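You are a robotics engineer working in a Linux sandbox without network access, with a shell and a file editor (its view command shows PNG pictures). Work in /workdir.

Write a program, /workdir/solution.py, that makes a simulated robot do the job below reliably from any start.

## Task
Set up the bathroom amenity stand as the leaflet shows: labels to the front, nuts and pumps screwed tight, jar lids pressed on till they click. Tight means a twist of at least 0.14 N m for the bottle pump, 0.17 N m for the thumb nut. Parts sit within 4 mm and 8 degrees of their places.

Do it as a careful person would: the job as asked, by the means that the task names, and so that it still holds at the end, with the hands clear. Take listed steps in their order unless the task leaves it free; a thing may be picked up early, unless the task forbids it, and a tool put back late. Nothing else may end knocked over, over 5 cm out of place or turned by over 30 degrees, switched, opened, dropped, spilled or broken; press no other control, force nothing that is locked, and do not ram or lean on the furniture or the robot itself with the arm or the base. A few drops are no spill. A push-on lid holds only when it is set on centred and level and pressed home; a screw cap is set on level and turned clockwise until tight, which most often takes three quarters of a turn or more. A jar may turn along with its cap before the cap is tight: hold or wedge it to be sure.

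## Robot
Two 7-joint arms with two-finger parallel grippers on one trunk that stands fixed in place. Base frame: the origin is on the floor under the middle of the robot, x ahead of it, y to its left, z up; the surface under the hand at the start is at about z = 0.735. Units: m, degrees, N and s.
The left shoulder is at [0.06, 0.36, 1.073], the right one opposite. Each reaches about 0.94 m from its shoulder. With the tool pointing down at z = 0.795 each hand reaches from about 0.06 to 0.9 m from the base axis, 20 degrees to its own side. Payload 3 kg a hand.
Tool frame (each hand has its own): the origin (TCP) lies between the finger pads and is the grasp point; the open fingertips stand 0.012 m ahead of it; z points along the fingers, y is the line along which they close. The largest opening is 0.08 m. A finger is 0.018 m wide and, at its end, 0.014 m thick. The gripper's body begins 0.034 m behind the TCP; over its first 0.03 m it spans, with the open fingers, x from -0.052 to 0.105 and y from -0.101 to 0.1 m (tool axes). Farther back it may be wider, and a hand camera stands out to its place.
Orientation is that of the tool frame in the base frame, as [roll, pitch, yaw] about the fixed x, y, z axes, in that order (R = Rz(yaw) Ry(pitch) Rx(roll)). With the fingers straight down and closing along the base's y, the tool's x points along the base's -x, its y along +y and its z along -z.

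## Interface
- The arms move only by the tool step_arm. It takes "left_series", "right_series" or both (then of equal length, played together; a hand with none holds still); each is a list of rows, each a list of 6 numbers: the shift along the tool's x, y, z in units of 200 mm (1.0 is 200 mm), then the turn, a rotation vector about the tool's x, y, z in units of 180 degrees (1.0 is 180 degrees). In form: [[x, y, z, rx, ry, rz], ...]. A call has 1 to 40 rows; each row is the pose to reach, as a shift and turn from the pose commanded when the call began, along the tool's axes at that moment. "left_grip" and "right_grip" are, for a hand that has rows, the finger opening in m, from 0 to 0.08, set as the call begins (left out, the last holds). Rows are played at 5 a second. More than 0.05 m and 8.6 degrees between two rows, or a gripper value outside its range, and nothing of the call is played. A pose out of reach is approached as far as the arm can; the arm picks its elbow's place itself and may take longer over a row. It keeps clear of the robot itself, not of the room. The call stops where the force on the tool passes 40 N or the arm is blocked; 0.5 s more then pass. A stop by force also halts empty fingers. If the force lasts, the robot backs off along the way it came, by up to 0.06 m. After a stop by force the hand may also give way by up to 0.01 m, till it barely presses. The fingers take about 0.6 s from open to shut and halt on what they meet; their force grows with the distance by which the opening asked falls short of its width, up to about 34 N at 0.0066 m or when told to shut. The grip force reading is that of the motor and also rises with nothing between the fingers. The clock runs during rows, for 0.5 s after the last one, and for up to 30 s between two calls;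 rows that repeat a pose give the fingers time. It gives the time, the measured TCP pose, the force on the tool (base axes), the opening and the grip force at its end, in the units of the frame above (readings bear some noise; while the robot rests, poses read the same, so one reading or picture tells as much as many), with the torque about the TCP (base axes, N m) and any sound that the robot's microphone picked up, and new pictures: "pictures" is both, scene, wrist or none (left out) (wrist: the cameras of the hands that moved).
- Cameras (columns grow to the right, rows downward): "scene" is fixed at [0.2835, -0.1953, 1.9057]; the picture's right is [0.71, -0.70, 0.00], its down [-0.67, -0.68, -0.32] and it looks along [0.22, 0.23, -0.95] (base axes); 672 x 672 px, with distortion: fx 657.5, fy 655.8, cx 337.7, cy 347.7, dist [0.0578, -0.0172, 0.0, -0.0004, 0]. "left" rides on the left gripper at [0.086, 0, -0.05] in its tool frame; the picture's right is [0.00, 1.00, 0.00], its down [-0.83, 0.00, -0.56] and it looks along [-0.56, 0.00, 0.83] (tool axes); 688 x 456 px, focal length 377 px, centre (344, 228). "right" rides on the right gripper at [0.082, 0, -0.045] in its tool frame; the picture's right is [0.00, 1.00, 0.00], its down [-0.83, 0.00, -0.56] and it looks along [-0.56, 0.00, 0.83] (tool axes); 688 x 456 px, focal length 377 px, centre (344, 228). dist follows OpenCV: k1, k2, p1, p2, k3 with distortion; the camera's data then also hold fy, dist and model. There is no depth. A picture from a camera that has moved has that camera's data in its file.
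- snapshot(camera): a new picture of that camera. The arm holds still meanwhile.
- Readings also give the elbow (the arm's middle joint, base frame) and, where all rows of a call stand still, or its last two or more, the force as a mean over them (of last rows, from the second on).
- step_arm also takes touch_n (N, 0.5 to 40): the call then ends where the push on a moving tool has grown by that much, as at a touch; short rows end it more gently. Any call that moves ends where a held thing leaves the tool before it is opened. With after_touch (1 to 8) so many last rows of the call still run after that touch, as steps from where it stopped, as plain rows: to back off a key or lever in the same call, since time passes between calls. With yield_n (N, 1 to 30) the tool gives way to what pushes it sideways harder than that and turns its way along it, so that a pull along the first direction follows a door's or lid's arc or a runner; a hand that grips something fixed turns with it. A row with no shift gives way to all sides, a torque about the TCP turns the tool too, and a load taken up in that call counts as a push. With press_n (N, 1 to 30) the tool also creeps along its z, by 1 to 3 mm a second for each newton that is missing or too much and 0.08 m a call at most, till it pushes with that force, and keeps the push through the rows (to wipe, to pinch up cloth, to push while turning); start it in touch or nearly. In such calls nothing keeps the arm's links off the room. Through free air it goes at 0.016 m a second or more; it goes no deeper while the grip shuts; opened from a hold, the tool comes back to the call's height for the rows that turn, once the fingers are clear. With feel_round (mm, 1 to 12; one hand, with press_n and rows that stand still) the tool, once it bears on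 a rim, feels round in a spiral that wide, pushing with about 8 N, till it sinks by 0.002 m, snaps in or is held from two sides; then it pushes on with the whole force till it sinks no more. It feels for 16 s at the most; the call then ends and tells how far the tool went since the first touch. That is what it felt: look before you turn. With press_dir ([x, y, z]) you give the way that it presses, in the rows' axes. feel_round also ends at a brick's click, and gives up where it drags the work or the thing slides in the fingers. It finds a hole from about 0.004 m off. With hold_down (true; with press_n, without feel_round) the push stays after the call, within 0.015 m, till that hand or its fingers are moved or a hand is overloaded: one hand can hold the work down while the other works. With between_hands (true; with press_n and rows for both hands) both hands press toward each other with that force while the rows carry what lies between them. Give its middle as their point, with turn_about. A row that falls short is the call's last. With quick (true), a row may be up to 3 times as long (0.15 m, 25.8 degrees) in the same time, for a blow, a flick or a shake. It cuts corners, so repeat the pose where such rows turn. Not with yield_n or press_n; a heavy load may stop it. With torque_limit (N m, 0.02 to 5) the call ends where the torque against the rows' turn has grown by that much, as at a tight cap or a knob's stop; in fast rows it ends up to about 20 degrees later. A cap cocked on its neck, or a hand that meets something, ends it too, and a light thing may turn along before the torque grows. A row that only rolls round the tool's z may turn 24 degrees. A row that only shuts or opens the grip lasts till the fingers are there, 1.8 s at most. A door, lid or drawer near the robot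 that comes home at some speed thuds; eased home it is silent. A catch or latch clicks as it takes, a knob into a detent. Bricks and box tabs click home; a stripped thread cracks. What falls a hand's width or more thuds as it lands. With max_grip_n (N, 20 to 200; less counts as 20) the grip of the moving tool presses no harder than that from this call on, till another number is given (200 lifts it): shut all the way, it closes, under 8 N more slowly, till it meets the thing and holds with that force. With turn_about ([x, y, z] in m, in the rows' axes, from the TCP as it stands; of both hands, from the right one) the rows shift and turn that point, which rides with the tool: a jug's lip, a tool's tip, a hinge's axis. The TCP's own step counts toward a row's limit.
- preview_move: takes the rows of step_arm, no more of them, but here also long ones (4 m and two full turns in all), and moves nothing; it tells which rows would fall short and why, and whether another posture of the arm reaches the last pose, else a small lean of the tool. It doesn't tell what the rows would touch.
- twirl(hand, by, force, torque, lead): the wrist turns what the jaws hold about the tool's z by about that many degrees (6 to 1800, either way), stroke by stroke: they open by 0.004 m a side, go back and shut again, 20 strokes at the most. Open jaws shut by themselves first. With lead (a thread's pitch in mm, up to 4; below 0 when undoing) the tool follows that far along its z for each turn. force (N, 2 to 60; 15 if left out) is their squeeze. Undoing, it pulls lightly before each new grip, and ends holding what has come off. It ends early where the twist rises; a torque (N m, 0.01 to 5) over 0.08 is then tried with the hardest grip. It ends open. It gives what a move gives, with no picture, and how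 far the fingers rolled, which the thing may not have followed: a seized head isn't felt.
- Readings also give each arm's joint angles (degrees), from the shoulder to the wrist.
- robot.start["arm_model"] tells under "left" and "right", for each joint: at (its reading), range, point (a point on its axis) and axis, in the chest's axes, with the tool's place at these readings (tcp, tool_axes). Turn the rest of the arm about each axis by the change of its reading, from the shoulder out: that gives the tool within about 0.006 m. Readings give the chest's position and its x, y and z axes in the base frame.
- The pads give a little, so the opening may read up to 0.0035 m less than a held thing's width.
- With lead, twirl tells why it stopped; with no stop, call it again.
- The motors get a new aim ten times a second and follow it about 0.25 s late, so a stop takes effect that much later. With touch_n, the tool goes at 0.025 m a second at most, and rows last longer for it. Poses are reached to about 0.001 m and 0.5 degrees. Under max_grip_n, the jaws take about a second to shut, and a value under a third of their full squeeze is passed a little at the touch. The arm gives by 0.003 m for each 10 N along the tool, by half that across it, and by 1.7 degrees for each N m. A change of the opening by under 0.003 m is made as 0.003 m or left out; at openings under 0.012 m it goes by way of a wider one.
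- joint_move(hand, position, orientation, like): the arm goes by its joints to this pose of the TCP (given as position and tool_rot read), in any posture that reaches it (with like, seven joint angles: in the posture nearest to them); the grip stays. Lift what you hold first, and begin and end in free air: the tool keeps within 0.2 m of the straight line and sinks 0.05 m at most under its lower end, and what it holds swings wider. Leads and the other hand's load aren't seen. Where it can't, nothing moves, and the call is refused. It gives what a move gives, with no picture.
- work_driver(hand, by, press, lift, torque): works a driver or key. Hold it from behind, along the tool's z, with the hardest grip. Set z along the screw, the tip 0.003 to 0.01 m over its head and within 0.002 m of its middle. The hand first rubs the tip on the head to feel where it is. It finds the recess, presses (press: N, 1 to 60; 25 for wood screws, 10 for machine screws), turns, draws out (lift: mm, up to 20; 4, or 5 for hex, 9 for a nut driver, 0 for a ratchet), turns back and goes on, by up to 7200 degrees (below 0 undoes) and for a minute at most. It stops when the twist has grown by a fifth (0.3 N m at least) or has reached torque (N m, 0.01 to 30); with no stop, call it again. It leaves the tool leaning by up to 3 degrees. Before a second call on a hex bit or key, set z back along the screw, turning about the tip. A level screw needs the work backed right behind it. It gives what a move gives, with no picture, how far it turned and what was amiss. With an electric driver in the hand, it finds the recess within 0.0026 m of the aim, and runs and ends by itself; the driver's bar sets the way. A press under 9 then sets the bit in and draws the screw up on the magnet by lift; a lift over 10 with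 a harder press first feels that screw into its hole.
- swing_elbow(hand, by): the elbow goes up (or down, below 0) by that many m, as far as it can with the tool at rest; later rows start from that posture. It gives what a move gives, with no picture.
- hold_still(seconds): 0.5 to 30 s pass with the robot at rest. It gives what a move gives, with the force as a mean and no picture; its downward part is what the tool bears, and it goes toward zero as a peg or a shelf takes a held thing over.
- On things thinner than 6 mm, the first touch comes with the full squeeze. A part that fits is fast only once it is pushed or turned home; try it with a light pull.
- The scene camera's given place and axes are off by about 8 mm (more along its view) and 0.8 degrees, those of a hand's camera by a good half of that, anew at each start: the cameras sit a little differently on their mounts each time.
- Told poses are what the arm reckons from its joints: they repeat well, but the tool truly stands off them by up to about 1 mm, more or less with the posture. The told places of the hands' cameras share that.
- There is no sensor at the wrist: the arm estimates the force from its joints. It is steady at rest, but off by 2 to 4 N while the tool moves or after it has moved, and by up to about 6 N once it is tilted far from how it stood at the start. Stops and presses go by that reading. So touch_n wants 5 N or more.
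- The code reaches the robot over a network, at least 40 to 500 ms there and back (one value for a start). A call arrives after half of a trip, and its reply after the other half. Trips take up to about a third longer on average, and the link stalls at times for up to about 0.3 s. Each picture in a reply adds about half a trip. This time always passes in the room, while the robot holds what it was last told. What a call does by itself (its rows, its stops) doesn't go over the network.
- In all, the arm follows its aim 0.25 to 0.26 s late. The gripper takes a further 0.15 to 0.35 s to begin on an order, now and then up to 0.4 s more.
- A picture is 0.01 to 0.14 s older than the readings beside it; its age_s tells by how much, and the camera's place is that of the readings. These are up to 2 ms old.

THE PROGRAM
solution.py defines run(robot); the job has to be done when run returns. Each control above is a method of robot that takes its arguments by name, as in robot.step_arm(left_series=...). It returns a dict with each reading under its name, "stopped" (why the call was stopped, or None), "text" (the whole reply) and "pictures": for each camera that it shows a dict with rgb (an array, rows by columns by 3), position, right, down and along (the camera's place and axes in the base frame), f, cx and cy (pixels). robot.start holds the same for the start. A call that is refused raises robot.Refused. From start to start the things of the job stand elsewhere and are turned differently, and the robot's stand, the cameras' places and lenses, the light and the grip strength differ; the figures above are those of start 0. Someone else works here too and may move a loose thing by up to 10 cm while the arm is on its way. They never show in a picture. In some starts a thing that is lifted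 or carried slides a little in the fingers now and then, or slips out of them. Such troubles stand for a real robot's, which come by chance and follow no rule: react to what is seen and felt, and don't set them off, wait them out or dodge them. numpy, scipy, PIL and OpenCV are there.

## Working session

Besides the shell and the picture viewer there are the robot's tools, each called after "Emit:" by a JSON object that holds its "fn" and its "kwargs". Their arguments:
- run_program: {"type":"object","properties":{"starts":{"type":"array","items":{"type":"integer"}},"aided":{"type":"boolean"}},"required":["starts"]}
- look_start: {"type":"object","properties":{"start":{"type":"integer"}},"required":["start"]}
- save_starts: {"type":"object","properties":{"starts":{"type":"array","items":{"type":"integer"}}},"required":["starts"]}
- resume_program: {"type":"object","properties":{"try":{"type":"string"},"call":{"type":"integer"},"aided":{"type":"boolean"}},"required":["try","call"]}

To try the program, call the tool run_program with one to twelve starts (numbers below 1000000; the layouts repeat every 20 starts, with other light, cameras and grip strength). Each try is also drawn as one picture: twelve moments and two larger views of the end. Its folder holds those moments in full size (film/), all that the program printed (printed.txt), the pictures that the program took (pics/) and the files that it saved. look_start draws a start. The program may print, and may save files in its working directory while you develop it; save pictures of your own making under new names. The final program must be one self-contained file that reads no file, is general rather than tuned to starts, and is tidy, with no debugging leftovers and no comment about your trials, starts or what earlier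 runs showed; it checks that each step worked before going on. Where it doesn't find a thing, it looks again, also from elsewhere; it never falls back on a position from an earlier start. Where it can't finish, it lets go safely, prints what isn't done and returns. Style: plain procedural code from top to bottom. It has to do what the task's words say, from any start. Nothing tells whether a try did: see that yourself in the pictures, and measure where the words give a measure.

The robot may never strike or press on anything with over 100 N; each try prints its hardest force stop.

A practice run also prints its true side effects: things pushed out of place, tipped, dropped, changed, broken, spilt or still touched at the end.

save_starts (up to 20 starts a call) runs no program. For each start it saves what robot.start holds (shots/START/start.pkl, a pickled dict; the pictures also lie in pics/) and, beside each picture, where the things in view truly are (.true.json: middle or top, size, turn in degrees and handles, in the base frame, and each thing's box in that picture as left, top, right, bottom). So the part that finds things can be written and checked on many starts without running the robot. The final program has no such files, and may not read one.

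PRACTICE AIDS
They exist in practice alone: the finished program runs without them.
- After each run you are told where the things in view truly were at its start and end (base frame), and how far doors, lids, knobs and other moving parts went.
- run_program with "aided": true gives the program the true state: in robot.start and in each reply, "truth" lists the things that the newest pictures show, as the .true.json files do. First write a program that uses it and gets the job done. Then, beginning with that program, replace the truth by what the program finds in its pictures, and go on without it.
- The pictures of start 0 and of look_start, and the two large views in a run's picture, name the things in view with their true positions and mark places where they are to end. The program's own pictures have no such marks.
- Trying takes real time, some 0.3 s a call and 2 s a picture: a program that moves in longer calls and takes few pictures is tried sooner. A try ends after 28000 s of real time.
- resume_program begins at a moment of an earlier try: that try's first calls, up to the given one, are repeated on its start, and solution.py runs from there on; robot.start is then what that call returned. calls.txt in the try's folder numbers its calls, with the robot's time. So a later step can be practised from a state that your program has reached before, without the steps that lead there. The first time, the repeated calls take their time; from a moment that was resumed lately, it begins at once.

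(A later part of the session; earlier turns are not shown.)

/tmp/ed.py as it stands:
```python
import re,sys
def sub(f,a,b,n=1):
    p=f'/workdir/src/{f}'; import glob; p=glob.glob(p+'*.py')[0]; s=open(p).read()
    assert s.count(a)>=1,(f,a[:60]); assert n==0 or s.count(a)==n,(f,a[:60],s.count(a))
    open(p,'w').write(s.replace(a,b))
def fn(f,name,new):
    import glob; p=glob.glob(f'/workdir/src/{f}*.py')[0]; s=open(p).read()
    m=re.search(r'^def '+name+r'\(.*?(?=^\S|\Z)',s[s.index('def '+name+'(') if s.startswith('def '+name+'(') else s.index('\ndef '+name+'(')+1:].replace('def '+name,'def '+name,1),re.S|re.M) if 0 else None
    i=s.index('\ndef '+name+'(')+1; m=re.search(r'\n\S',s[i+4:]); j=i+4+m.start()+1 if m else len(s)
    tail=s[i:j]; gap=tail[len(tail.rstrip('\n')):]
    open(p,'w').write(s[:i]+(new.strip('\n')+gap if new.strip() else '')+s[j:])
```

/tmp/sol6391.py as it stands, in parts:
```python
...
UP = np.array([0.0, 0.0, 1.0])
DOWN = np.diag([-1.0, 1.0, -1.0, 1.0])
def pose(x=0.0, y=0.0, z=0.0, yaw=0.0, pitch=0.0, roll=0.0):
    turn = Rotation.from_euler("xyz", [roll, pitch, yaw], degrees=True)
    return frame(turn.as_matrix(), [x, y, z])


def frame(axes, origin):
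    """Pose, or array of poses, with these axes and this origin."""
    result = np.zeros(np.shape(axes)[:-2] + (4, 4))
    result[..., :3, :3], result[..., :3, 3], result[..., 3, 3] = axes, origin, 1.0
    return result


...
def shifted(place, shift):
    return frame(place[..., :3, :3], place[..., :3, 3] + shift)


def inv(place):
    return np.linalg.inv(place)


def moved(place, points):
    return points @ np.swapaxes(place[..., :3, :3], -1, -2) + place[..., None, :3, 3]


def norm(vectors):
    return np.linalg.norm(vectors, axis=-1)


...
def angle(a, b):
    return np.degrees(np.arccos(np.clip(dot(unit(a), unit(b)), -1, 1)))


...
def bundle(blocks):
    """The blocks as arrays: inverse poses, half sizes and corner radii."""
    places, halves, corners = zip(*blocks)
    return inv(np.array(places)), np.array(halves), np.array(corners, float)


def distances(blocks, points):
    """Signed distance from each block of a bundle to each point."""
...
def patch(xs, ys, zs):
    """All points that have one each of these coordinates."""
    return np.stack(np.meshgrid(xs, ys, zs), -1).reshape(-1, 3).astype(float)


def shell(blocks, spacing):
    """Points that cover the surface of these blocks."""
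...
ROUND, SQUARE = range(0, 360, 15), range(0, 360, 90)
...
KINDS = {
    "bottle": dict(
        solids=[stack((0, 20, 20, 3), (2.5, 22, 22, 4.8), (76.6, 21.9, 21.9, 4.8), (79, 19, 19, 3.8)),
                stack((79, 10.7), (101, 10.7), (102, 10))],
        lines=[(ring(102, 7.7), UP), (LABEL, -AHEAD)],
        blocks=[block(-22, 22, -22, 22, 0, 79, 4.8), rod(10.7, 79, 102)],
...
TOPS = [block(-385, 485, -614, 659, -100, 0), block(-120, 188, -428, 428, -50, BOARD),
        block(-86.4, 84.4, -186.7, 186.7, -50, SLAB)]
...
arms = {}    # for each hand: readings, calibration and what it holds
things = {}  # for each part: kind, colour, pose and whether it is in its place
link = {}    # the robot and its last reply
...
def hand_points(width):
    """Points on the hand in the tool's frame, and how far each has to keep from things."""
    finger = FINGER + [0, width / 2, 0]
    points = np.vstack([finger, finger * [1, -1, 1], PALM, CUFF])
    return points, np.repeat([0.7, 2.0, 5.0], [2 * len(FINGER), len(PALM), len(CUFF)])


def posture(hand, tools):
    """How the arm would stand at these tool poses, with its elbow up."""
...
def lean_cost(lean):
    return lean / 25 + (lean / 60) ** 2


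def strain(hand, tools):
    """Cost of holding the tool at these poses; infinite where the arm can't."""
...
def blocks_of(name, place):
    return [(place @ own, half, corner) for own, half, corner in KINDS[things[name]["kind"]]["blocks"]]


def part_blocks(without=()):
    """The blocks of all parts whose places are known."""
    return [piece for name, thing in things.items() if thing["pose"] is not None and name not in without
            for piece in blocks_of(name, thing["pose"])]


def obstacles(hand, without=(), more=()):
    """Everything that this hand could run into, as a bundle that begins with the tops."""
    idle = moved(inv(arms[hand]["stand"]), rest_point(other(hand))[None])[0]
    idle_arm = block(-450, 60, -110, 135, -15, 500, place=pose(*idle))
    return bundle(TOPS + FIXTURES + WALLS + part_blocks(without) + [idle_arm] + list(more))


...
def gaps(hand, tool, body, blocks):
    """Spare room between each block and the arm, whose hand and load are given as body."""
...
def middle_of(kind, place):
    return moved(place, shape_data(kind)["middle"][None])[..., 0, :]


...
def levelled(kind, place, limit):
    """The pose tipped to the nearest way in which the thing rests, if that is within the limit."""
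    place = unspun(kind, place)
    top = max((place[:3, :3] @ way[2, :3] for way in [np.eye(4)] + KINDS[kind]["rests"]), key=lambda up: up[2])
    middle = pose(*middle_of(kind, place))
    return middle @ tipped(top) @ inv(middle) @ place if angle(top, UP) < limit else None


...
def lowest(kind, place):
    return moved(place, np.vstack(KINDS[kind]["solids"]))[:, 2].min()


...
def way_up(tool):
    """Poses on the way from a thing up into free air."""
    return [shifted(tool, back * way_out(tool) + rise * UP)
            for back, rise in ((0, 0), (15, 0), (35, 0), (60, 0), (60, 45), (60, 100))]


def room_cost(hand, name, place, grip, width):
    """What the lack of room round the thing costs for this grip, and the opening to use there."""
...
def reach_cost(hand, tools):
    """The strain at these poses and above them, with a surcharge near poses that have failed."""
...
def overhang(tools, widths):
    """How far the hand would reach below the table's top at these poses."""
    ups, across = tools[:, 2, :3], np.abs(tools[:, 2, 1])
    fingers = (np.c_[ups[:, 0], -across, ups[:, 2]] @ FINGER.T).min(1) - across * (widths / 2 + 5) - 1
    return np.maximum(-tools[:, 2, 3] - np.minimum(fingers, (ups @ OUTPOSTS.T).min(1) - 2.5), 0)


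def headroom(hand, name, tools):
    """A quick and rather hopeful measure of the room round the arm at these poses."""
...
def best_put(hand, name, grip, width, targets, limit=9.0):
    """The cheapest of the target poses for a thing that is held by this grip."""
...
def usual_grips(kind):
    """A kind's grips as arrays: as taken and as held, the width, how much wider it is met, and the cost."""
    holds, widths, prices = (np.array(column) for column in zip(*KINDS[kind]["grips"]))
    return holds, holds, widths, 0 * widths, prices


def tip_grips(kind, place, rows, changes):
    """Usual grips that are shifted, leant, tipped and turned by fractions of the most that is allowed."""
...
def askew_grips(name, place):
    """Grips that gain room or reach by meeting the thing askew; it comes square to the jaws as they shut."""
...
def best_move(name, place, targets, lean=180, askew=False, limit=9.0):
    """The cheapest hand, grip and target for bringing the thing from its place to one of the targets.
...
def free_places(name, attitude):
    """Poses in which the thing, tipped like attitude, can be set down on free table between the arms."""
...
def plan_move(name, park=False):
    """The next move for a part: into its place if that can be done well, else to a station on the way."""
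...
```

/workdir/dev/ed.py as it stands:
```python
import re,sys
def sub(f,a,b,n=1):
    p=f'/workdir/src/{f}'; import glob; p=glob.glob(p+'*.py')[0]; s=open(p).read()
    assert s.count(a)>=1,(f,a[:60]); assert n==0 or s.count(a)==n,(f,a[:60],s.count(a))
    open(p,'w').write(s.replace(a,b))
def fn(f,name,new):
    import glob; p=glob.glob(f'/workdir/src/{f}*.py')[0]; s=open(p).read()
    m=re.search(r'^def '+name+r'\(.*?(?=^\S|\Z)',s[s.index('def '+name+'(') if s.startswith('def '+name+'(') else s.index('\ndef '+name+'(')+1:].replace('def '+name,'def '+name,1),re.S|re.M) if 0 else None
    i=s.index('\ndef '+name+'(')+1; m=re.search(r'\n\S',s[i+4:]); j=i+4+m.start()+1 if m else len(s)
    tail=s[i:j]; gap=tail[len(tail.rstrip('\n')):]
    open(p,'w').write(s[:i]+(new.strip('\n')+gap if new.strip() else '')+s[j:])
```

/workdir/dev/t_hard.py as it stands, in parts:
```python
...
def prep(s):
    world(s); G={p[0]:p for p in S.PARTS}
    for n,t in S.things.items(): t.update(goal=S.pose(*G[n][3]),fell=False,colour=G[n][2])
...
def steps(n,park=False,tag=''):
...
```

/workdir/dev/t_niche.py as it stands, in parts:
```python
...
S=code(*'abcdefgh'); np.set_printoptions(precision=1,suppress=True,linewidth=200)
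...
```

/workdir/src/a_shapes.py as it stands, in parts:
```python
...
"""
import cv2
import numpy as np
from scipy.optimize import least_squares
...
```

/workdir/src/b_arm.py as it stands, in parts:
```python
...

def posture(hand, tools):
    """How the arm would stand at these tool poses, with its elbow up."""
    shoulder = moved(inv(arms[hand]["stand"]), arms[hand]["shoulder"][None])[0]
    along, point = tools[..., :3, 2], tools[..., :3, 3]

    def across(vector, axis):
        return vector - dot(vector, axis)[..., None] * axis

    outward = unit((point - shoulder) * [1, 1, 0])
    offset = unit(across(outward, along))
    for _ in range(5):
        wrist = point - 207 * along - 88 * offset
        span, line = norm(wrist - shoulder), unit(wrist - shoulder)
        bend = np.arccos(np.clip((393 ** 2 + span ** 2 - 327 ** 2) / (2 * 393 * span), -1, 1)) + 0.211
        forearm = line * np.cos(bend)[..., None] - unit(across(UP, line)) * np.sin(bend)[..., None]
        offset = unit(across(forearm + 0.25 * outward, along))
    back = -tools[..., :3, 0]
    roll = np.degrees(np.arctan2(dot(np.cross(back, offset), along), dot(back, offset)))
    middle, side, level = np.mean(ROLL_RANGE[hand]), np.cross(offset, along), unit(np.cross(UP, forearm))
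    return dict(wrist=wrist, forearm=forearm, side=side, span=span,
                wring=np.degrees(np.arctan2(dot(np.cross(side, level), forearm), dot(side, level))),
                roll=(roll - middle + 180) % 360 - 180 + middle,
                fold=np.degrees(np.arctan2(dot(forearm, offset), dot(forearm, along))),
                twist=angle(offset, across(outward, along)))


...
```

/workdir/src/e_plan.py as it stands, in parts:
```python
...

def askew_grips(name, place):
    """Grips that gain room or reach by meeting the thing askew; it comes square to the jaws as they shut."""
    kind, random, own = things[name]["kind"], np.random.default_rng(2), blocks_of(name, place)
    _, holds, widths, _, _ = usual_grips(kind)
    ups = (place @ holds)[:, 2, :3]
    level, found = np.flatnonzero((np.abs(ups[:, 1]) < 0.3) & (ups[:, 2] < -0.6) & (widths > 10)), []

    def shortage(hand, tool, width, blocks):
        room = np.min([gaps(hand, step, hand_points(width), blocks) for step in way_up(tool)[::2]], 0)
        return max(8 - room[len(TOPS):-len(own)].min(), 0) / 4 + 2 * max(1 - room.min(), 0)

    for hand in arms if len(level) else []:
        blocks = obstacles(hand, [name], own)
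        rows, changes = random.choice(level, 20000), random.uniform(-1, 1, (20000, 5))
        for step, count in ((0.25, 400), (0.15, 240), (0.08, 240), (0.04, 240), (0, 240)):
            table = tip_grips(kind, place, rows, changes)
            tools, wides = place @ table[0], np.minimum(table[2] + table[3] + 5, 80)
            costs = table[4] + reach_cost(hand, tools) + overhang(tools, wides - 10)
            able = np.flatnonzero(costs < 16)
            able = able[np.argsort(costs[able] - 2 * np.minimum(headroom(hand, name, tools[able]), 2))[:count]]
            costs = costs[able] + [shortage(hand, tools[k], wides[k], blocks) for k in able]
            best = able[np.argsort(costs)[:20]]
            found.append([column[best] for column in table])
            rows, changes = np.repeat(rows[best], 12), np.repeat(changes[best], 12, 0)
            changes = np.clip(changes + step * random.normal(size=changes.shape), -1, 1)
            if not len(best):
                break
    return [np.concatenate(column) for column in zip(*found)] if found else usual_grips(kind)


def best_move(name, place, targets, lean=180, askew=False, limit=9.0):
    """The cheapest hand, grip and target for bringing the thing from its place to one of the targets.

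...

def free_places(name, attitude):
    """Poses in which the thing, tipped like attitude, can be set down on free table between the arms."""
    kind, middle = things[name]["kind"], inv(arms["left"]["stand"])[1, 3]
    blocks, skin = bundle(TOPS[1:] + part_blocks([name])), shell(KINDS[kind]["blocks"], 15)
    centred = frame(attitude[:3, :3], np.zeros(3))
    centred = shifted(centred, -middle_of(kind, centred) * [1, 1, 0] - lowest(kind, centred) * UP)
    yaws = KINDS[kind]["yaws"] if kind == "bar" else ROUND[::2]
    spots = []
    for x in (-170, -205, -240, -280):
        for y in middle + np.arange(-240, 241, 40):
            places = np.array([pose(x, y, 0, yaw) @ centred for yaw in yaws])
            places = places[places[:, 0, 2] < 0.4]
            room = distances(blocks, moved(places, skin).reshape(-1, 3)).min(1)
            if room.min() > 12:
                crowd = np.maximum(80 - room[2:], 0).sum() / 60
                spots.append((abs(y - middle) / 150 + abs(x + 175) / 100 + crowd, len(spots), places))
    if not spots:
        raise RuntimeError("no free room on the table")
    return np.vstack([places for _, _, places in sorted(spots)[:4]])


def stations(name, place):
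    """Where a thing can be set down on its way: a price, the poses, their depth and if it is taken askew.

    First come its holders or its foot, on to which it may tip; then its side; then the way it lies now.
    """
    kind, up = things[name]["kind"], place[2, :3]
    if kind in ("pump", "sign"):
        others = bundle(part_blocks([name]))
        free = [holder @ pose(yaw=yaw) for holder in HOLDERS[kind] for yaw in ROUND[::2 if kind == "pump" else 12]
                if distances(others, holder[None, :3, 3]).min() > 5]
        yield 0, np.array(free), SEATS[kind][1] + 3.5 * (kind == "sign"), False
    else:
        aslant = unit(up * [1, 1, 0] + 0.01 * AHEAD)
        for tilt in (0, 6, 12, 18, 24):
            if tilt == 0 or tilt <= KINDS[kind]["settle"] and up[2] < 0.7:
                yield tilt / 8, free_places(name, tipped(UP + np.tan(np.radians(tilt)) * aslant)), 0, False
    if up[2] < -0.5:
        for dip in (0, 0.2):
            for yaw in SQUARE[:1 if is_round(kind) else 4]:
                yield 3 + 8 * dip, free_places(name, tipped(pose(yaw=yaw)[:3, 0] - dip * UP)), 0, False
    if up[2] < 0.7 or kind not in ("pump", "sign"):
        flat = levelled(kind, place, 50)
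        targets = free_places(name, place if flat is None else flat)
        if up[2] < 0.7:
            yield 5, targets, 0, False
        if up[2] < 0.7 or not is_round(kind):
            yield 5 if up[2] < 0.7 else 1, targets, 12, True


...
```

```bash
cd /workdir/dev; cat > /tmp/t.py <<'EOF'
import sys; sys.path.insert(0,'/workdir/dev')
from t_hard import *
prep(6); steps('locking bar',True,6); name='shower gel bottle'; place=S.things[name]['pose']; S.things['shampoo bottle']['pose']=S.things['shampoo bottle']['goal']
print(S.things['locking bar']['pose'][:3,3])
T=S.askew_grips(name,place); tg=S.free_places(name,S.levelled('bottle',place,50)); print(len(tg),np.unique(S.middle_of('bottle',tg).round(),axis=0))
for i in (0,60):
    print(S.best_put('left',name,T[1][i],44,tg,20)['cost'],S.reach_cost('left',tg@T[1][i]),[S.room_cost('left',name,t,T[1][i],44)[0] for t in tg[:8]])
EOF
OMP_NUM_THREADS=1 python3 /tmp/t.py | sed 's/  */ /g'
```

```text
6 locking bar r relay 1.1 askew [0. 0. 0.] tilt 0.0 room 38.4/11.9/8.3 span 686 lean 0>0 0s
[-205. 161. 0.]
28 [[-240. -119. 22.]
 [-240. -79. 22.]
 [-205. -119. 22.]
 [-205. -79. 22.]]
inf [inf 0.7 0. 0. 0. 0. 0. inf 0.8 0. 0. 0. 0. 0. inf 0.6 0. 0. 0. 0. 0. inf 0.7 0. 0. 0. 0. 0. ] [inf, inf, inf, inf, inf, inf, inf, inf]
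inf [inf 0.7 0. 0. 0. 0. 0. inf 0.8 0. 0. 0. 0. 0. inf 0.6 0. 0. 0. 0. 0. inf 0.7 0. 0. 0. 0. 0. ] [inf, inf, inf, inf, inf, inf, inf, inf]
```

```bash
cd /workdir/dev; cat > /tmp/e1.py <<'EOF'
import sys; sys.path.insert(0,'/workdir/dev')
from ed import *
fn('e','free_places','''
def free_places(name, attitude):
    """Poses in which the thing, tipped like attitude, can be set down on free table between the arms."""
    kind, middle = things[name]["kind"], inv(arms["left"]["stand"])[1, 3]
    blocks, skin = bundle(TOPS[1:] + part_blocks([name])), shell(KINDS[kind]["blocks"], 15)
    centred = frame(attitude[:3, :3], np.zeros(3))
    centred = shifted(centred, -middle_of(kind, centred) * [1, 1, 0] - lowest(kind, centred) * UP)
    turns = np.array([pose(yaw=yaw) @ centred for yaw in (KINDS[kind]["yaws"] if kind == "bar" else ROUND[::2])])
    turns, found = turns[turns[:, 0, 2] < 0.45], []
    for side in (1, -1):
        spots = []
        for x, y, _ in patch((-170, -205, -240, -280), side * np.arange(20, 301, 40), 0):
            places = shifted(turns, [x, middle + y, 0])
            room = distances(blocks, moved(places, skin).reshape(-1, 3)).min(1)
            if room.min() > 12:
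                crowd = np.maximum(80 - room[2:], 0).sum() / 60
                spots.append((abs(y) / 150 + abs(x + 175) / 100 + crowd, len(spots), places))
        found += [places for _, _, places in sorted(spots)[:3]]
    if not found:
        raise RuntimeError("no free room on the table")
    return np.vstack(found)
''')
EOF
python3 /tmp/e1.py
export OMP_NUM_THREADS=1; (timeout 570 python3 t_hard.py 2 6 0 1 5 7 11 19 > /tmp/o1 2>&1 & timeout 570 python3 t_hard.py 8 16 3 10 13 15 17 >/tmp/o2 2>&1; wait); cat /tmp/o1 /tmp/o2 | grep -v "final 0" | sed 's/  */ /g'
```

```text
2 locking bar r relay 8.5 askew [14. -0. 10.] tilt 0.0 room 6.9/0.9/8.5 span 710 lean 23>20 8s
2 body lotion bottle l relay 15.2 askew [ 22. -0. -25.] tilt 90.0 room 1.1/0.5/4.3 span 654 lean 22>10 7s
2 body lotion bottle l relay 7.5 askew [-0. 0. -0.] tilt 0.0 room 28.2/6.3/2.3 span 507 lean 22>68 1s
2 soap dish r final 3.1 askew [0. 0. 0.] tilt 0.0 room 1.1/5.3/3.3 span 459 lean 14>0 3s
6 locking bar r relay 1.1 askew [0. 0. 0.] tilt 0.0 room 38.4/11.9/8.3 span 686 lean 0>0 0s
6 shower gel bottle l relay 7.7 askew [ 1. -0. 4.] tilt 90.0 room 8.1/11.7/8.5 span 564 lean 1>1 11s
6 shower gel bottle l relay 9.1 askew [-0. -0. 0.] tilt 0.0 room 9.6/-0.2/1.8 span 307 lean 26>68 1s
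6 soap dish l relay 1.5 askew [0. 0. 0.] tilt 0.0 room 12.2/10.8/8.3 span 492 lean 0>0 2s
0 locking bar r relay 1.7 askew [0. 0. 0.] tilt 0.0 room 33.5/11.7/8.3 span 680 lean 0>0 0s
0 shampoo bottle l relay 6.2 askew [-0. 0. 0.] tilt 0.0 room 7.9/75.2/0.8 span 658 lean 41>56 7s
0 soap dish l relay 2.8 askew [ 0. 0. -0.] tilt 0.0 room 27.6/12.9/8.3 span 341 lean 7>12 2s
1 locking bar r relay 3.0 askew [ 8. -0. -0.] tilt 0.0 room 15.1/5.1/9.5 span 695 lean 8>1 5s
5 locking bar r relay 1.3 askew [0. 0. 0.] tilt 0.0 room 27.7/11.6/8.3 span 658 lean 0>0 0s
5 shampoo bottle l relay 7.5 askew [-0. 0. -0.] tilt 90.0 room 9.0/8.0/6.2 span 478 lean 13>13 8s
5 shampoo bottle l relay 10.6 askew [0. 0. 0.] tilt 90.0 room 45.9/9.7/8.0 span 294 lean 11>11 14s
5 shampoo bottle l relay 13.6 askew [0. 0. 0.] tilt 90.0 room 45.9/9.7/8.0 span 294 lean 11>11 15s
5 shampoo bottle l relay 16.6 askew [0. 0. 0.] tilt 90.0 room 45.9/9.7/8.0 span 294 lean 11>11 15s
5 shampoo bottle l relay 19.6 askew [0. 0. 0.] tilt 90.0 room 45.9/9.7/8.0 span 294 lean 11>11 15s
5 left mug r relay 9.1 askew [-0. -0. 0.] tilt 88.0 room 66.1/0.8/3.5 span 687 lean 26>15 7s
5 left mug l relay 7.1 askew [0. 0. 0.] tilt 0.0 room 18.8/11.2/6.7 span 394 lean 43>45 2s
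5 soap dish l relay 2.0 askew [0. 0. 0.] tilt 0.0 room 29.8/10.8/8.3 span 422 lean 0>0 3s
5 soap dish r final 1.1 askew [0. 0. 0.] tilt 0.0 room 33.3/11.3/3.3 span 372 lean 0>0 1s
7 locking bar l relay 1.9 askew [0. 0. 0.] tilt 0.0 room 24.8/12.1/8.3 span 700 lean 0>0 0s
7 shampoo bottle l relay 7.4 askew [-1. -0. 2.] tilt 90.0 room 8.3/10.5/8.4 span 562 lean 6>5 9s
7 shampoo bottle r relay 7.7 askew [-0. 0. -0.] tilt 0.0 room 36.3/6.3/2.3 span 480 lean 22>68 1s
7 left mug r relay 1.5 askew [ 0. 0. -0.] tilt 0.0 room 25.1/57.1/8.2 span 613 lean 6>6 13s
7 soap dish r relay 3.1 askew [ 0. -0. 0.] tilt 0.0 room 23.1/10.9/2.9 span 548 lean 7>6 2s
11 locking bar r relay 2.6 askew [0. 0. 0.] tilt 0.0 room 3.0/11.8/8.3 span 625 lean 0>0 0s
11 left mug r relay 9.8 askew [ 0. 0. -0.] tilt 88.0 room 34.9/4.6/7.5 span 692 lean 20>30 8s
11 left mug l relay 8.7 askew [ 0. -0. -0.] tilt 6.0 room 33.8/-0.1/2.8 span 488 lean 25>62 3s
19 locking bar r relay 3.4 askew [8. 0. 1.] tilt 0.0 room 24.1/4.5/9.6 span 697 lean 8>2 10s
8 locking bar r relay 1.3 askew [0. 0. 0.] tilt 0.0 room 14.6/11.7/8.3 span 687 lean 0>0 0s
8 body lotion bottle l relay 11.7 askew [17. 0. 11.] tilt 90.0 room 7.6/4.1/7.9 span 576 lean 17>0 9s
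8 body lotion bottle r relay 8.7 askew [ 0. -0. 0.] tilt 0.0 room 53.2/6.3/2.3 span 344 lean 22>68 1s
8 soap r final 3.4 askew [ 0. -0. -0.] tilt 0.0 room 34.9/9.1/8.3 span 382 lean 11>6 2s
16 locking bar r relay 7.9 askew [15. 0. 9.] tilt 0.0 room 10.8/0.3/9.2 span 713 lean 20>14 7s
16 shampoo bottle l relay 7.2 askew [ 1. -0. -12.] tilt 90.0 room 7.6/4.5/6.0 span 601 lean 1>0 8s
16 shampoo bottle r relay 7.2 askew [-0. 0. -0.] tilt 0.0 room 41.8/6.1/0.1 span 401 lean 45>45 1s
3 locking bar r relay 5.0 askew [11. 0. 0.] tilt 0.0 room 19.8/2.8/10.0 span 713 lean 12>5 6s
10 locking bar r relay 1.2 askew [0. 0. 0.] tilt 0.0 room 39.9/11.8/8.3 span 679 lean 0>0 0s
10 shampoo bottle l relay 7.3 askew [-1. -0. 4.] tilt 90.0 room 8.4/1.0/2.7 span 484 lean 3>3 11s
10 shampoo bottle r relay 7.3 askew [ 0. -0. 0.] tilt 0.0 room 17.8/2.0/0.8 span 318 lean 34>56 1s
10 left mug r relay 7.1 askew [ 2. -0. 1.] tilt 88.0 room 32.4/11.6/8.2 span 693 lean 8>3 7s
10 left mug r relay 7.2 askew [0. 0. 0.] tilt 0.0 room 51.6/12.1/4.7 span 404 lean 32>56 2s
13 locking bar l relay 5.9 askew [-10. -0. 2.] tilt 0.0 room 24.7/2.0/9.8 span 713 lean 17>14 7s
13 shampoo bottle l relay 7.0 askew [0. 0. 0.] tilt 90.0 room 7.6/8.7/8.3 span 570 lean 0>0 1s
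13 shampoo bottle r relay 7.3 askew [-0. -0. 0.] tilt 0.0 room 43.1/5.9/0.8 span 393 lean 34>56 1s
15 locking bar r relay 3.7 askew [7. 0. 1.] tilt 0.0 room 30.9/5.7/9.4 span 711 lean 7>0 5s
15 soap dish r relay 2.9 askew [ 0. -0. 0.] tilt 0.0 room 20.3/14.3/2.9 span 518 lean 4>6 2s
17 locking bar r relay 1.6 askew [0. 0. 0.] tilt 0.0 room 26.8/11.6/8.3 span 625 lean 0>0 0s
17 shampoo bottle l relay 7.5 askew [-1. -0. 0.] tilt 90.0 room 7.8/8.1/7.9 span 496 lean 8>8 14s
17 shampoo bottle l relay 9.0 askew [-0. -0. 0.] tilt 0.0 room 14.4/0.6/2.9 span 493 lean 56>34 1s
```

```bash
cd /workdir/dev; cat > /tmp/t.py <<'EOF'
import sys; sys.path.insert(0,'/workdir/dev')
from t_hard import *
prep(5); steps('locking bar',True,5); name='shampoo bottle'; S.log=lambda *a:None
m=S.plan_move(name); place=S.things[name]['pose']=m['target']; print('mid',S.middle_of('bottle',place),'axis',place[:3,2],'shoulder',S.moved(S.inv(S.arms['left']['stand']),S.arms['left']['shoulder'][None]), 'bar',S.things['locking bar']['pose'][:3,3])
H,_,W,_,P=S.usual_grips('bottle'); up=S.free_places(name,np.eye(4)); print(np.unique(up[:,:3,3].round(),axis=0).tolist())
tg=m['targets']
ok=(S.overhang(tg[0]@H,W)<1)&(S.overhang(up[0]@H,W)<3); print(ok.sum())
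for t in tg[:7].tolist()+tg[21:28].tolist():
    t=np.array(t); S.link['rooms']={}; c=[(S.reach_cost(h,t@H[ok])+S.lean_cost(S.angle((up[0]@H[ok])[:,:3,2],-S.UP))).min() for h in S.arms]
    print(S.middle_of('bottle',t).round(),t[:2,2].round(1),np.array(c),S.best_move(name,t,up,limit=12)['cost'])
EOF
OMP_NUM_THREADS=1 python3 /tmp/t.py | sed 's/  */ /g'
```

```text
5 locking bar r relay 1.3 askew [0. 0. 0.] tilt 0.0 room 27.7/11.6/8.3 span 658 lean 0>0 0s
mid [-205. 369. 22.] axis [-1. -0. -0.] shoulder [[-526.9 429.8 336. ]] bar [-205. 129. 0.]
[[-280.0, 89.0, 0.0], [-205.0, -111.0, 0.0], [-205.0, 369.0, 0.0], [-170.0, -151.0, 0.0], [-170.0, -111.0, 0.0], [-170.0, 369.0, 0.0]]
86
[-205. 369. 22.] [-0. 1.] [4.7 inf] 4.725139117475614
[-205. 369. 22.] [-0.5 0.9] [inf inf] inf
[-205. 369. 22.] [-0.9 0.5] [inf 4.7] inf
[-205. 369. 22.] [-1. -0.] [inf 4.7] inf
[-205. 369. 22.] [-0.9 -0.5] [inf 4.7] inf
[-205. 369. 22.] [-0.5 -0.9] [inf 5.4] 6.574512677855127
[-205. 369. 22.] [ 0. -1.] [4.7 5.1] 4.792348262420129
[-205. -151. 22.] [-0. 1.] [5.1 4.7] 4.725139117475613
[-205. -151. 22.] [-0.5 0.9] [5.4 4.7] 4.725139117475613
[-205. -151. 22.] [-0.9 0.5] [5.1 inf] 8.443758343454721
[-205. -151. 22.] [-1. -0.] [4.7 inf] 10.069001697244607
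[-205. -151. 22.] [-0.9 -0.5] [4.7 inf] 10.041881894824462
[-205. -151. 22.] [-0.5 -0.9] [4.7 inf] 10.11312299551711
[-205. -151. 22.] [ 0. -1.] [5.5 inf] 6.5745126778551555
```

```bash
cd /workdir/dev; cat > /tmp/e1.py <<'EOF'
import sys; sys.path.insert(0,'/workdir/dev')
from ed import *
fn('e','free_places','''
def free_places(name, attitude):
    """Poses in which the thing, tipped like attitude, can be set down on free table before the arms.

    A lying thing is so turned that a leaning hand can come at it from its top end, to stand it up.
    """
    kind, middle = things[name]["kind"], inv(arms["left"]["stand"])[1, 3]
    blocks, skin = bundle(TOPS[1:] + part_blocks([name])), shell(KINDS[kind]["blocks"], 15)
    lying, yaws = abs(attitude[2, 2]) < 0.7, (0, 180) if kind == "bar" else ROUND[::2]
    heading = attitude[:2, 2 if lying else 0]
    centred = pose(yaw=-np.degrees(np.arctan2(heading[1], heading[0]))) @ frame(attitude[:3, :3], 0)
    centred = shifted(centred, -middle_of(kind, centred) * [1, 1, 0] - lowest(kind, centred) * UP)
    turns, found = np.array([pose(yaw=yaw) for yaw in yaws]), []
    leant = turns[:, None] @ pose(z=20, pitch=40) @ np.array([DOWN, DOWN @ pose(yaw=180)])
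    for hand, side in (("left", 1), ("right", -1)):
        spots = []
        for x, y, _ in patch((-170, -205, -240, -280), side * np.arange(20, 301, 40), 0):
            handy = strain(hand, shifted(leant, [x, middle + y, 0])).min(1) < (3.3 if lying else np.nan)
            places = shifted(turns[handy | (not lying)] @ centred, [x, middle + y, 0])
            room = distances(blocks, moved(places, skin).reshape(-1, 3)).min(1, initial=999)
            if len(places) and room.min() > 12:
                crowd = np.maximum(80 - room[2:], 0).sum() / 60
                spots.append((abs(y) / 150 + abs(x + 175) / 100 + crowd, len(spots), places))
        found += [places for _, _, places in sorted(spots)[:3]]
    if not found:
        raise RuntimeError("no free room on the table")
    return np.vstack(found)
''')
sub('e','''            handy = strain(hand, shifted(leant, [x, middle + y, 0])).min(1) < (3.3 if lying else np.nan)
            places = shifted(turns[handy | (not lying)] @ centred, [x, middle + y, 0])
''','''            places = shifted(turns @ centred, [x, middle + y, 0])
            if lying:
                places = places[strain(hand, shifted(leant, [x, middle + y, 0])).min(1) < 3.3]
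''')
sub('e','yield 5 if up[2] < 0.7 else 1, targets, 12, True','yield 6 if up[2] < 0.7 else 2.5, targets, 12, True')
EOF
python3 /tmp/e1.py
export OMP_NUM_THREADS=1; (timeout 570 python3 t_hard.py 2 6 1 5 7 11 19 > /tmp/o1 2>&1 & timeout 570 python3 t_hard.py 8 16 10 13 15 17 >/tmp/o2 2>&1; wait); cat /tmp/o1 /tmp/o2 | grep -v "final 0" | grep -v "dish\|soap" | sed 's/  */ /g'
```

```text
2 locking bar r relay 10.0 askew [14. -0. 10.] tilt 0.0 room 6.9/0.9/8.5 span 710 lean 23>20 8s
2 body lotion bottle l relay 16.2 askew [ 22. -0. -25.] tilt 90.0 room 1.1/0.5/4.3 span 654 lean 22>10 8s
2 body lotion bottle r final 5.9 askew [-0. 0. -0.] tilt 0.0 room 4.4/0.6/-0.1 span 639 lean 56>34 1s
6 locking bar r relay 1.1 askew [0. 0. 0.] tilt 0.0 room 38.4/11.9/8.3 span 686 lean 0>0 0s
6 shower gel bottle l relay 8.5 askew [0. 0. 0.] tilt 90.0 room 5.9/8.5/8.3 span 567 lean 0>0 12s
6 shower gel bottle l relay 7.3 askew [0. 0. 0.] tilt 0.0 room 7.8/6.1/0.1 span 349 lean 45>45 1s
1 locking bar r relay 4.5 askew [-0. -0. -0.] tilt 0.0 room 2.9/12.2/8.3 span 712 lean 6>6 6s
5 locking bar r relay 1.3 askew [0. 0. 0.] tilt 0.0 room 27.7/11.6/8.3 span 658 lean 0>0 0s
5 shampoo bottle l relay 10.1 askew [ 0. 0. -0.] tilt 90.0 room 8.7/6.9/6.6 span 478 lean 11>11 18s
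5 shampoo bottle r relay 7.2 askew [0. 0. 0.] tilt 0.0 room 34.7/2.5/0.1 span 376 lean 45>45 1s
5 left mug r relay 9.1 askew [-0. -0. 0.] tilt 88.0 room 66.1/0.8/3.5 span 687 lean 26>15 8s
5 left mug l final 4.8 askew [ 0. -0. 0.] tilt 0.0 room 65.4/9.4/8.2 span 431 lean 54>34 2s
7 locking bar l relay 1.9 askew [0. 0. 0.] tilt 0.0 room 24.8/12.1/8.3 span 700 lean 0>0 0s
7 shampoo bottle l relay 11.7 askew [0. 0. 0.] tilt 90.0 room -0.0/20.9/8.3 span 571 lean 22>22 16s
7 shampoo bottle l relay 7.4 askew [-0. 0. -0.] tilt 0.0 room 28.1/6.1/0.1 span 331 lean 45>45 1s
7 left mug r relay 1.5 askew [ 0. 0. -0.] tilt 0.0 room 25.1/57.1/8.2 span 613 lean 6>6 14s
11 locking bar r relay 2.6 askew [0. 0. 0.] tilt 0.0 room 3.0/11.8/8.3 span 625 lean 0>0 0s
11 left mug r relay 9.8 askew [ 0. 0. -0.] tilt 88.0 room 34.9/4.6/7.5 span 692 lean 20>30 8s
11 left mug r relay 7.4 askew [0. 0. 0.] tilt 0.0 room 34.0/12.2/6.7 span 420 lean 43>45 3s
19 locking bar r relay 3.7 askew [-0. -0. -0.] tilt 0.0 room 13.5/11.8/8.3 span 708 lean 6>6 0s
8 locking bar r relay 1.3 askew [0. 0. 0.] tilt 0.0 room 14.6/11.7/8.3 span 687 lean 0>0 0s
8 body lotion bottle l relay 12.7 askew [17. 0. 11.] tilt 90.0 room 7.6/4.1/7.9 span 576 lean 17>0 9s
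8 body lotion bottle r final 8.3 askew [-0. -0. 0.] tilt 0.0 room 26.4/0.6/8.3 span 440 lean 56>34 1s
16 locking bar r relay 9.4 askew [15. 0. 9.] tilt 0.0 room 10.8/0.3/9.2 span 713 lean 20>14 9s
16 shampoo bottle l relay 8.2 askew [ 1. -0. -12.] tilt 90.0 room 7.6/4.5/6.0 span 601 lean 1>0 10s
16 shampoo bottle r relay 7.2 askew [-0. 0. -0.] tilt 0.0 room 41.8/6.1/0.1 span 401 lean 45>45 1s
10 locking bar r relay 1.2 askew [0. 0. 0.] tilt 0.0 room 39.9/11.8/8.3 span 679 lean 0>0 0s
10 shampoo bottle l relay 8.6 askew [-0. 0. 0.] tilt 90.0 room 11.3/9.7/8.3 span 479 lean 0>0 13s
10 shampoo bottle r relay 7.2 askew [-0. 0. -0.] tilt 0.0 room 27.1/3.6/0.1 span 374 lean 45>45 1s
10 left mug r relay 7.3 askew [0. 0. 0.] tilt 88.0 room 30.2/5.3/3.7 span 698 lean 10>2 2s
10 left mug l final 4.8 askew [ 0. -0. 0.] tilt 0.0 room 69.8/9.4/8.2 span 430 lean 54>34 2s
13 locking bar l relay 7.4 askew [-10. -0. 2.] tilt 0.0 room 24.7/2.0/9.8 span 713 lean 17>14 8s
13 shampoo bottle l relay 7.0 askew [0. 0. 0.] tilt 90.0 room 7.6/8.7/8.3 span 570 lean 0>0 1s
13 shampoo bottle r final 5.7 askew [-0. 0. -0.] tilt 0.0 room 40.7/0.6/2.9 span 524 lean 56>34 1s
15 locking bar r relay 5.2 askew [7. 0. 1.] tilt 0.0 room 30.9/5.7/9.4 span 711 lean 7>0 5s
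17 locking bar r relay 1.6 askew [0. 0. 0.] tilt 0.0 room 26.8/11.6/8.3 span 625 lean 0>0 0s
17 shampoo bottle l relay 7.7 askew [0. 0. 0.] tilt 90.0 room 4.9/8.8/8.3 span 493 lean 0>0 1s
17 shampoo bottle r final 5.3 askew [-0. -0. 0.] tilt 0.0 room 13.8/0.6/-0.1 span 538 lean 56>34 1s
```

```bash
cd /workdir/dev; cat > /tmp/t.py <<'EOF'
import sys; sys.path.insert(0,'/workdir/dev')
from t_hard import *
s=int(sys.argv[1]); prep(s); steps('locking bar',True,s); name='shampoo bottle'; S.log=lambda *a:None; place=S.things[name]['pose']; print(S.things['locking bar']['pose'][:3,3],S.moved(S.inv(S.arms['left']['stand']),S.arms['left']['shoulder'][None]))
T=S.askew_grips(name,place); tg=S.free_places(name,S.levelled('bottle',place,50))
for t in tg[:12]: print(S.middle_of('bottle',t).round(),t[:2,2].round(1),S.reach_cost('left',(t@T[1][85])[None]),S.room_cost('left',name,t,T[1][85],44)[0])
EOF
export OMP_NUM_THREADS=1; (python3 /tmp/t.py 7 >/tmp/o1 & python3 /tmp/t.py 5 > /tmp/o2; wait); cat /tmp/o1 /tmp/o2| sed 's/  */ /g'
```

```text
7 locking bar l relay 1.9 askew [0. 0. 0.] tilt 0.0 room 24.8/12.1/8.3 span 700 lean 0>0 0s
[-205. -181.5 0. ] [[-575.6 279.6 336.3]]
[-240. 219. 22.] [ 1. -0.] [inf] 0.0
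[-240. 219. 22.] [0.9 0.5] [inf] 0.0
[-240. 219. 22.] [0.5 0.9] [inf] 0.0
[-240. 219. 22.] [-0. -1.] [inf] 0.0
[-240. 219. 22.] [ 0.5 -0.9] [inf] 0.0
[-240. 219. 22.] [ 0.9 -0.5] [inf] 0.0
[-280. 179. 22.] [ 1. -0.] [inf] 0.0
[-280. 179. 22.] [0.9 0.5] [inf] 0.0
[-280. 179. 22.] [0.5 0.9] [inf] 0.0
[-280. 179. 22.] [-0. -1.] [inf] 0.0
[-280. 179. 22.] [ 0.5 -0.9] [inf] 0.0
[-280. 179. 22.] [ 0.9 -0.5] [inf] 0.0
5 locking bar r relay 1.3 askew [0. 0. 0.] tilt 0.0 room 27.7/11.6/8.3 span 658 lean 0>0 0s
[-205. 129. 0.] [[-526.9 429.8 336. ]]
[-205. 369. 22.] [ 1. -0.] [inf] 0.0
[-205. 369. 22.] [0.9 0.5] [inf] 0.0
[-205. 369. 22.] [0.5 0.9] [inf] 0.0
[-205. 369. 22.] [-0. -1.] [inf] 0.0
[-205. 369. 22.] [ 0.5 -0.9] [inf] 0.0
[-205. 369. 22.] [ 0.9 -0.5] [inf] 0.0
[-240. 369. 22.] [ 1. -0.] [inf] 0.0
[-240. 369. 22.] [0.9 0.5] [inf] 0.0
[-240. 369. 22.] [0.5 0.9] [inf] 0.0
[-240. 369. 22.] [-0. -1.] [inf] 0.0
[-240. 369. 22.] [ 0.5 -0.9] [inf] 0.0
[-240. 369. 22.] [ 0.9 -0.5] [inf] 0.0
```

```bash
cd /workdir/dev; cat >> /tmp/t.py <<'EOF'
print(len(T[0])); t=place@T[0][85]; print(t[:3].T); print(tg[0]@T[1][85], S.posture('left',tg[0]@T[1][85]))
EOF
export OMP_NUM_THREADS=1; python3 /tmp/t.py 7 | tail -12 | sed 's/  */ /g'
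```

```text
[-280. 179. 22.] [-0. -1.] [inf] 0.0
[-280. 179. 22.] [ 0.5 -0.9] [inf] 0.0
[-280. 179. 22.] [ 0.9 -0.5] [inf] 0.0
100
[[ -0.2 1. 0.2]
 [ 1. 0.2 0. ]
 [ 0. 0.2 -1. ]
 [ 36.7 488.1 22.5]]
[[ 1. 0. 0.2 -239.2]
 [ -0. -1. 0. 218.5]
 [ 0.2 -0. -1. 22.7]
 [ 0. 0. 0. 1. ]] {'wrist': array([-359.4, 235.3, 212.1]), 'forearm': array([-0.1, 0. , -1. ]), 'side': array([ 0.4, -0.9, 0.1]), 'span': np.float64(253.26999212767373), 'wring': np.float64(32.0072576609722), 'roll': np.float64(-21.305325945697575), 'fold': np.float64(15.319140374172282), 'twist': np.float64(148.26754666007022)}
```

```bash
cd /workdir/dev; cat > /tmp/e1.py <<'EOF'
import sys; sys.path.insert(0,'/workdir/dev')
from ed import *
fn('e','askew_grips','''
def askew_grips(name, place):
    """Grips that gain room or reach by meeting the thing askew; it comes square to the jaws as they shut."""
    kind, random, own = things[name]["kind"], np.random.default_rng(2), blocks_of(name, place)
    _, holds, widths, _, _ = usual = usual_grips(kind)
    tools, found = place @ holds, [[column[:0] for column in usual]]
    level = np.flatnonzero((np.abs(tools[:, 2, 1]) < 0.3) & (tools[:, 2, 2] < -0.6) & (widths > 10))
    alike = tools[level, :3, 1] @ tools[level[:1], :3, 1].sum(0) > 0

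    def shortage(hand, tool, width, blocks):
        room = np.min([gaps(hand, step, hand_points(width), blocks) for step in way_up(tool)[::2]], 0)
        return max(8 - room[len(TOPS):-len(own)].min(), 0) / 4 + 2 * max(1 - room.min(), 0)

    for hand, rows in itertools.product(arms, (level[alike], level[~alike])):
        blocks, rows = obstacles(hand, [name], own), np.repeat(rows, 12000 // max(len(rows), 1))
        changes = random.uniform(-1, 1, (len(rows), 5))
        for step in (0.25, 0.15, 0.08, 0.04, 0):
            if not len(rows):
                break
            table = tip_grips(kind, place, rows, changes)
            tools, wides = place @ table[0], np.minimum(table[2] + table[3] + 5, 80)
            costs = table[4] + reach_cost(hand, tools) + overhang(tools, wides - 10)
            able = np.flatnonzero(costs < 16)
            hopes = costs[able] - 2 * np.minimum(headroom(hand, name, tools[able]), 2)
            able = able[np.argsort(hopes)[:min((hopes < 12).sum(), 240)]]
            costs = costs[able] + [shortage(hand, tools[k], wides[k], blocks) for k in able]
            best = able[np.argsort(costs)[:16]]
            found.append([column[best] for column in table])
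            rows, changes = np.repeat(rows[best], 12), np.repeat(changes[best], 12, 0)
            changes = np.clip(changes + step * random.normal(size=changes.shape), -1, 1)
    return [np.concatenate(column) for column in zip(*found)]
''')
sub('a','import cv2\n','import itertools\n\nimport cv2\n')
sub('e','''                crowd = np.maximum(80 - room[2:], 0).sum() / 60
''','''                crowd = np.maximum(80 - room[2:], 0).sum() / 60 \\
                    + max(400 - norm((shoulder_of(hand) - places[0, :3, 3])[:2]), 0) / 50
''')
sub('b','''def posture(hand, tools):
    """How the arm would stand at these tool poses, with its elbow up."""
    shoulder = moved(inv(arms[hand]["stand"]), arms[hand]["shoulder"][None])[0]
    along, point = tools[..., :3, 2], tools[..., :3, 3]
''','''def shoulder_of(hand):
    return moved(inv(arms[hand]["stand"]), arms[hand]["shoulder"][None])[0]


def posture(hand, tools):
    """How the arm would stand at these tool poses, with its elbow up."""
    shoulder, along, point = shoulder_of(hand), tools[..., :3, 2], tools[..., :3, 3]
''')
EOF
python3 /tmp/e1.py
export OMP_NUM_THREADS=1; (timeout 570 python3 t_hard.py 2 6 5 7 11 0 > /tmp/o1 2>&1 & timeout 570 python3 t_hard.py 8 16 10 13 17 >/tmp/o2 2>&1; wait); cat /tmp/o1 /tmp/o2 | grep -v "final 0" | grep -v "dish\|soap\|bar . relay [12]\." | sed 's/  */ /g'
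```

```text
2 locking bar r relay 8.8 askew [14. -0. 5.] tilt 0.0 room 6.8/0.3/9.9 span 712 lean 19>13 7s
2 body lotion bottle l relay 16.9 askew [ 21. -0. -25.] tilt 90.0 room 0.9/2.7/4.9 span 654 lean 21>11 5s
2 body lotion bottle r final 5.9 askew [-0. 0. -0.] tilt 0.0 room 4.4/0.6/-0.1 span 639 lean 56>34 1s
6 shower gel bottle l relay 7.7 askew [0. 0. 0.] tilt 90.0 room 5.9/8.5/8.3 span 567 lean 0>0 1s
6 shower gel bottle r relay 7.2 askew [0. 0. 0.] tilt 0.0 room 29.0/2.5/0.1 span 424 lean 45>45 1s
5 shampoo bottle l relay 8.2 askew [0. 0. 0.] tilt 90.0 room 5.4/8.4/8.3 span 477 lean 0>0 11s
5 shampoo bottle r relay 7.2 askew [0. 0. 0.] tilt 0.0 room 44.1/2.5/0.1 span 380 lean 45>45 1s
5 left mug r relay 9.1 askew [-0. -0. 0.] tilt 88.0 room 66.1/0.8/3.5 span 687 lean 26>15 9s
5 left mug l final 4.8 askew [ 0. -0. 0.] tilt 0.0 room 65.4/9.4/8.2 span 431 lean 54>34 2s
7 shampoo bottle l relay 7.7 askew [0. 0. 0.] tilt 90.0 room 8.3/8.6/8.3 span 568 lean 0>0 1s
7 shampoo bottle l relay 7.4 askew [-0. -0. 0.] tilt 0.0 room 13.4/5.9/0.8 span 351 lean 34>56 1s
7 left mug r relay 1.5 askew [ 0. 0. -0.] tilt 0.0 room 25.1/57.1/8.2 span 613 lean 6>6 15s
11 left mug r relay 9.8 askew [ 0. 0. -0.] tilt 88.0 room 34.9/4.6/7.5 span 692 lean 20>30 11s
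11 left mug l final 7.0 askew [ 0. -0. -0.] tilt 0.0 room 1.7/4.2/3.5 span 413 lean 55>34 3s
0 shampoo bottle l relay 6.2 askew [-0. 0. 0.] tilt 0.0 room 7.9/75.2/0.8 span 658 lean 41>56 11s
8 body lotion bottle l relay 12.4 askew [17. 0. 11.] tilt 90.0 room 6.6/9.8/7.9 span 575 lean 17>0 7s
8 body lotion bottle r final 8.3 askew [-0. -0. 0.] tilt 0.0 room 26.4/0.6/8.3 span 440 lean 56>34 2s
16 locking bar r relay 9.6 askew [15. 0. 7.] tilt 0.0 room 9.4/0.3/9.8 span 712 lean 20>14 7s
16 shampoo bottle l relay 8.3 askew [ -1. -0. -13.] tilt 90.0 room 8.1/11.8/8.1 span 596 lean 6>6 13s
16 shampoo bottle r relay 7.2 askew [-0. 0. -0.] tilt 0.0 room 41.8/6.1/0.1 span 401 lean 45>45 1s
10 shampoo bottle l relay 7.4 askew [-0. 0. 0.] tilt 90.0 room 11.3/9.7/8.3 span 479 lean 0>0 1s
10 shampoo bottle r relay 7.2 askew [-0. 0. -0.] tilt 0.0 room 34.0/2.5/0.1 span 379 lean 45>45 1s
10 left mug r relay 7.3 askew [0. 0. 0.] tilt 88.0 room 30.2/5.3/3.7 span 698 lean 10>2 2s
10 left mug l final 4.8 askew [ 0. -0. 0.] tilt 0.0 room 69.8/9.4/8.2 span 430 lean 54>34 2s
13 locking bar l relay 7.5 askew [-13. 0. 2.] tilt 0.0 room 33.5/0.2/6.3 span 711 lean 15>8 7s
13 shampoo bottle l relay 7.0 askew [0. 0. 0.] tilt 90.0 room 7.6/8.7/8.3 span 570 lean 0>0 1s
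13 shampoo bottle r final 5.7 askew [-0. 0. -0.] tilt 0.0 room 40.7/0.6/2.9 span 524 lean 56>34 1s
17 shampoo bottle l relay 7.7 askew [0. 0. 0.] tilt 90.0 room 4.9/8.8/8.3 span 493 lean 0>0 1s
17 shampoo bottle r relay 7.5 askew [-0. 0. 0.] tilt 0.0 room 35.2/5.2/0.8 span 434 lean 34>56 1s
```

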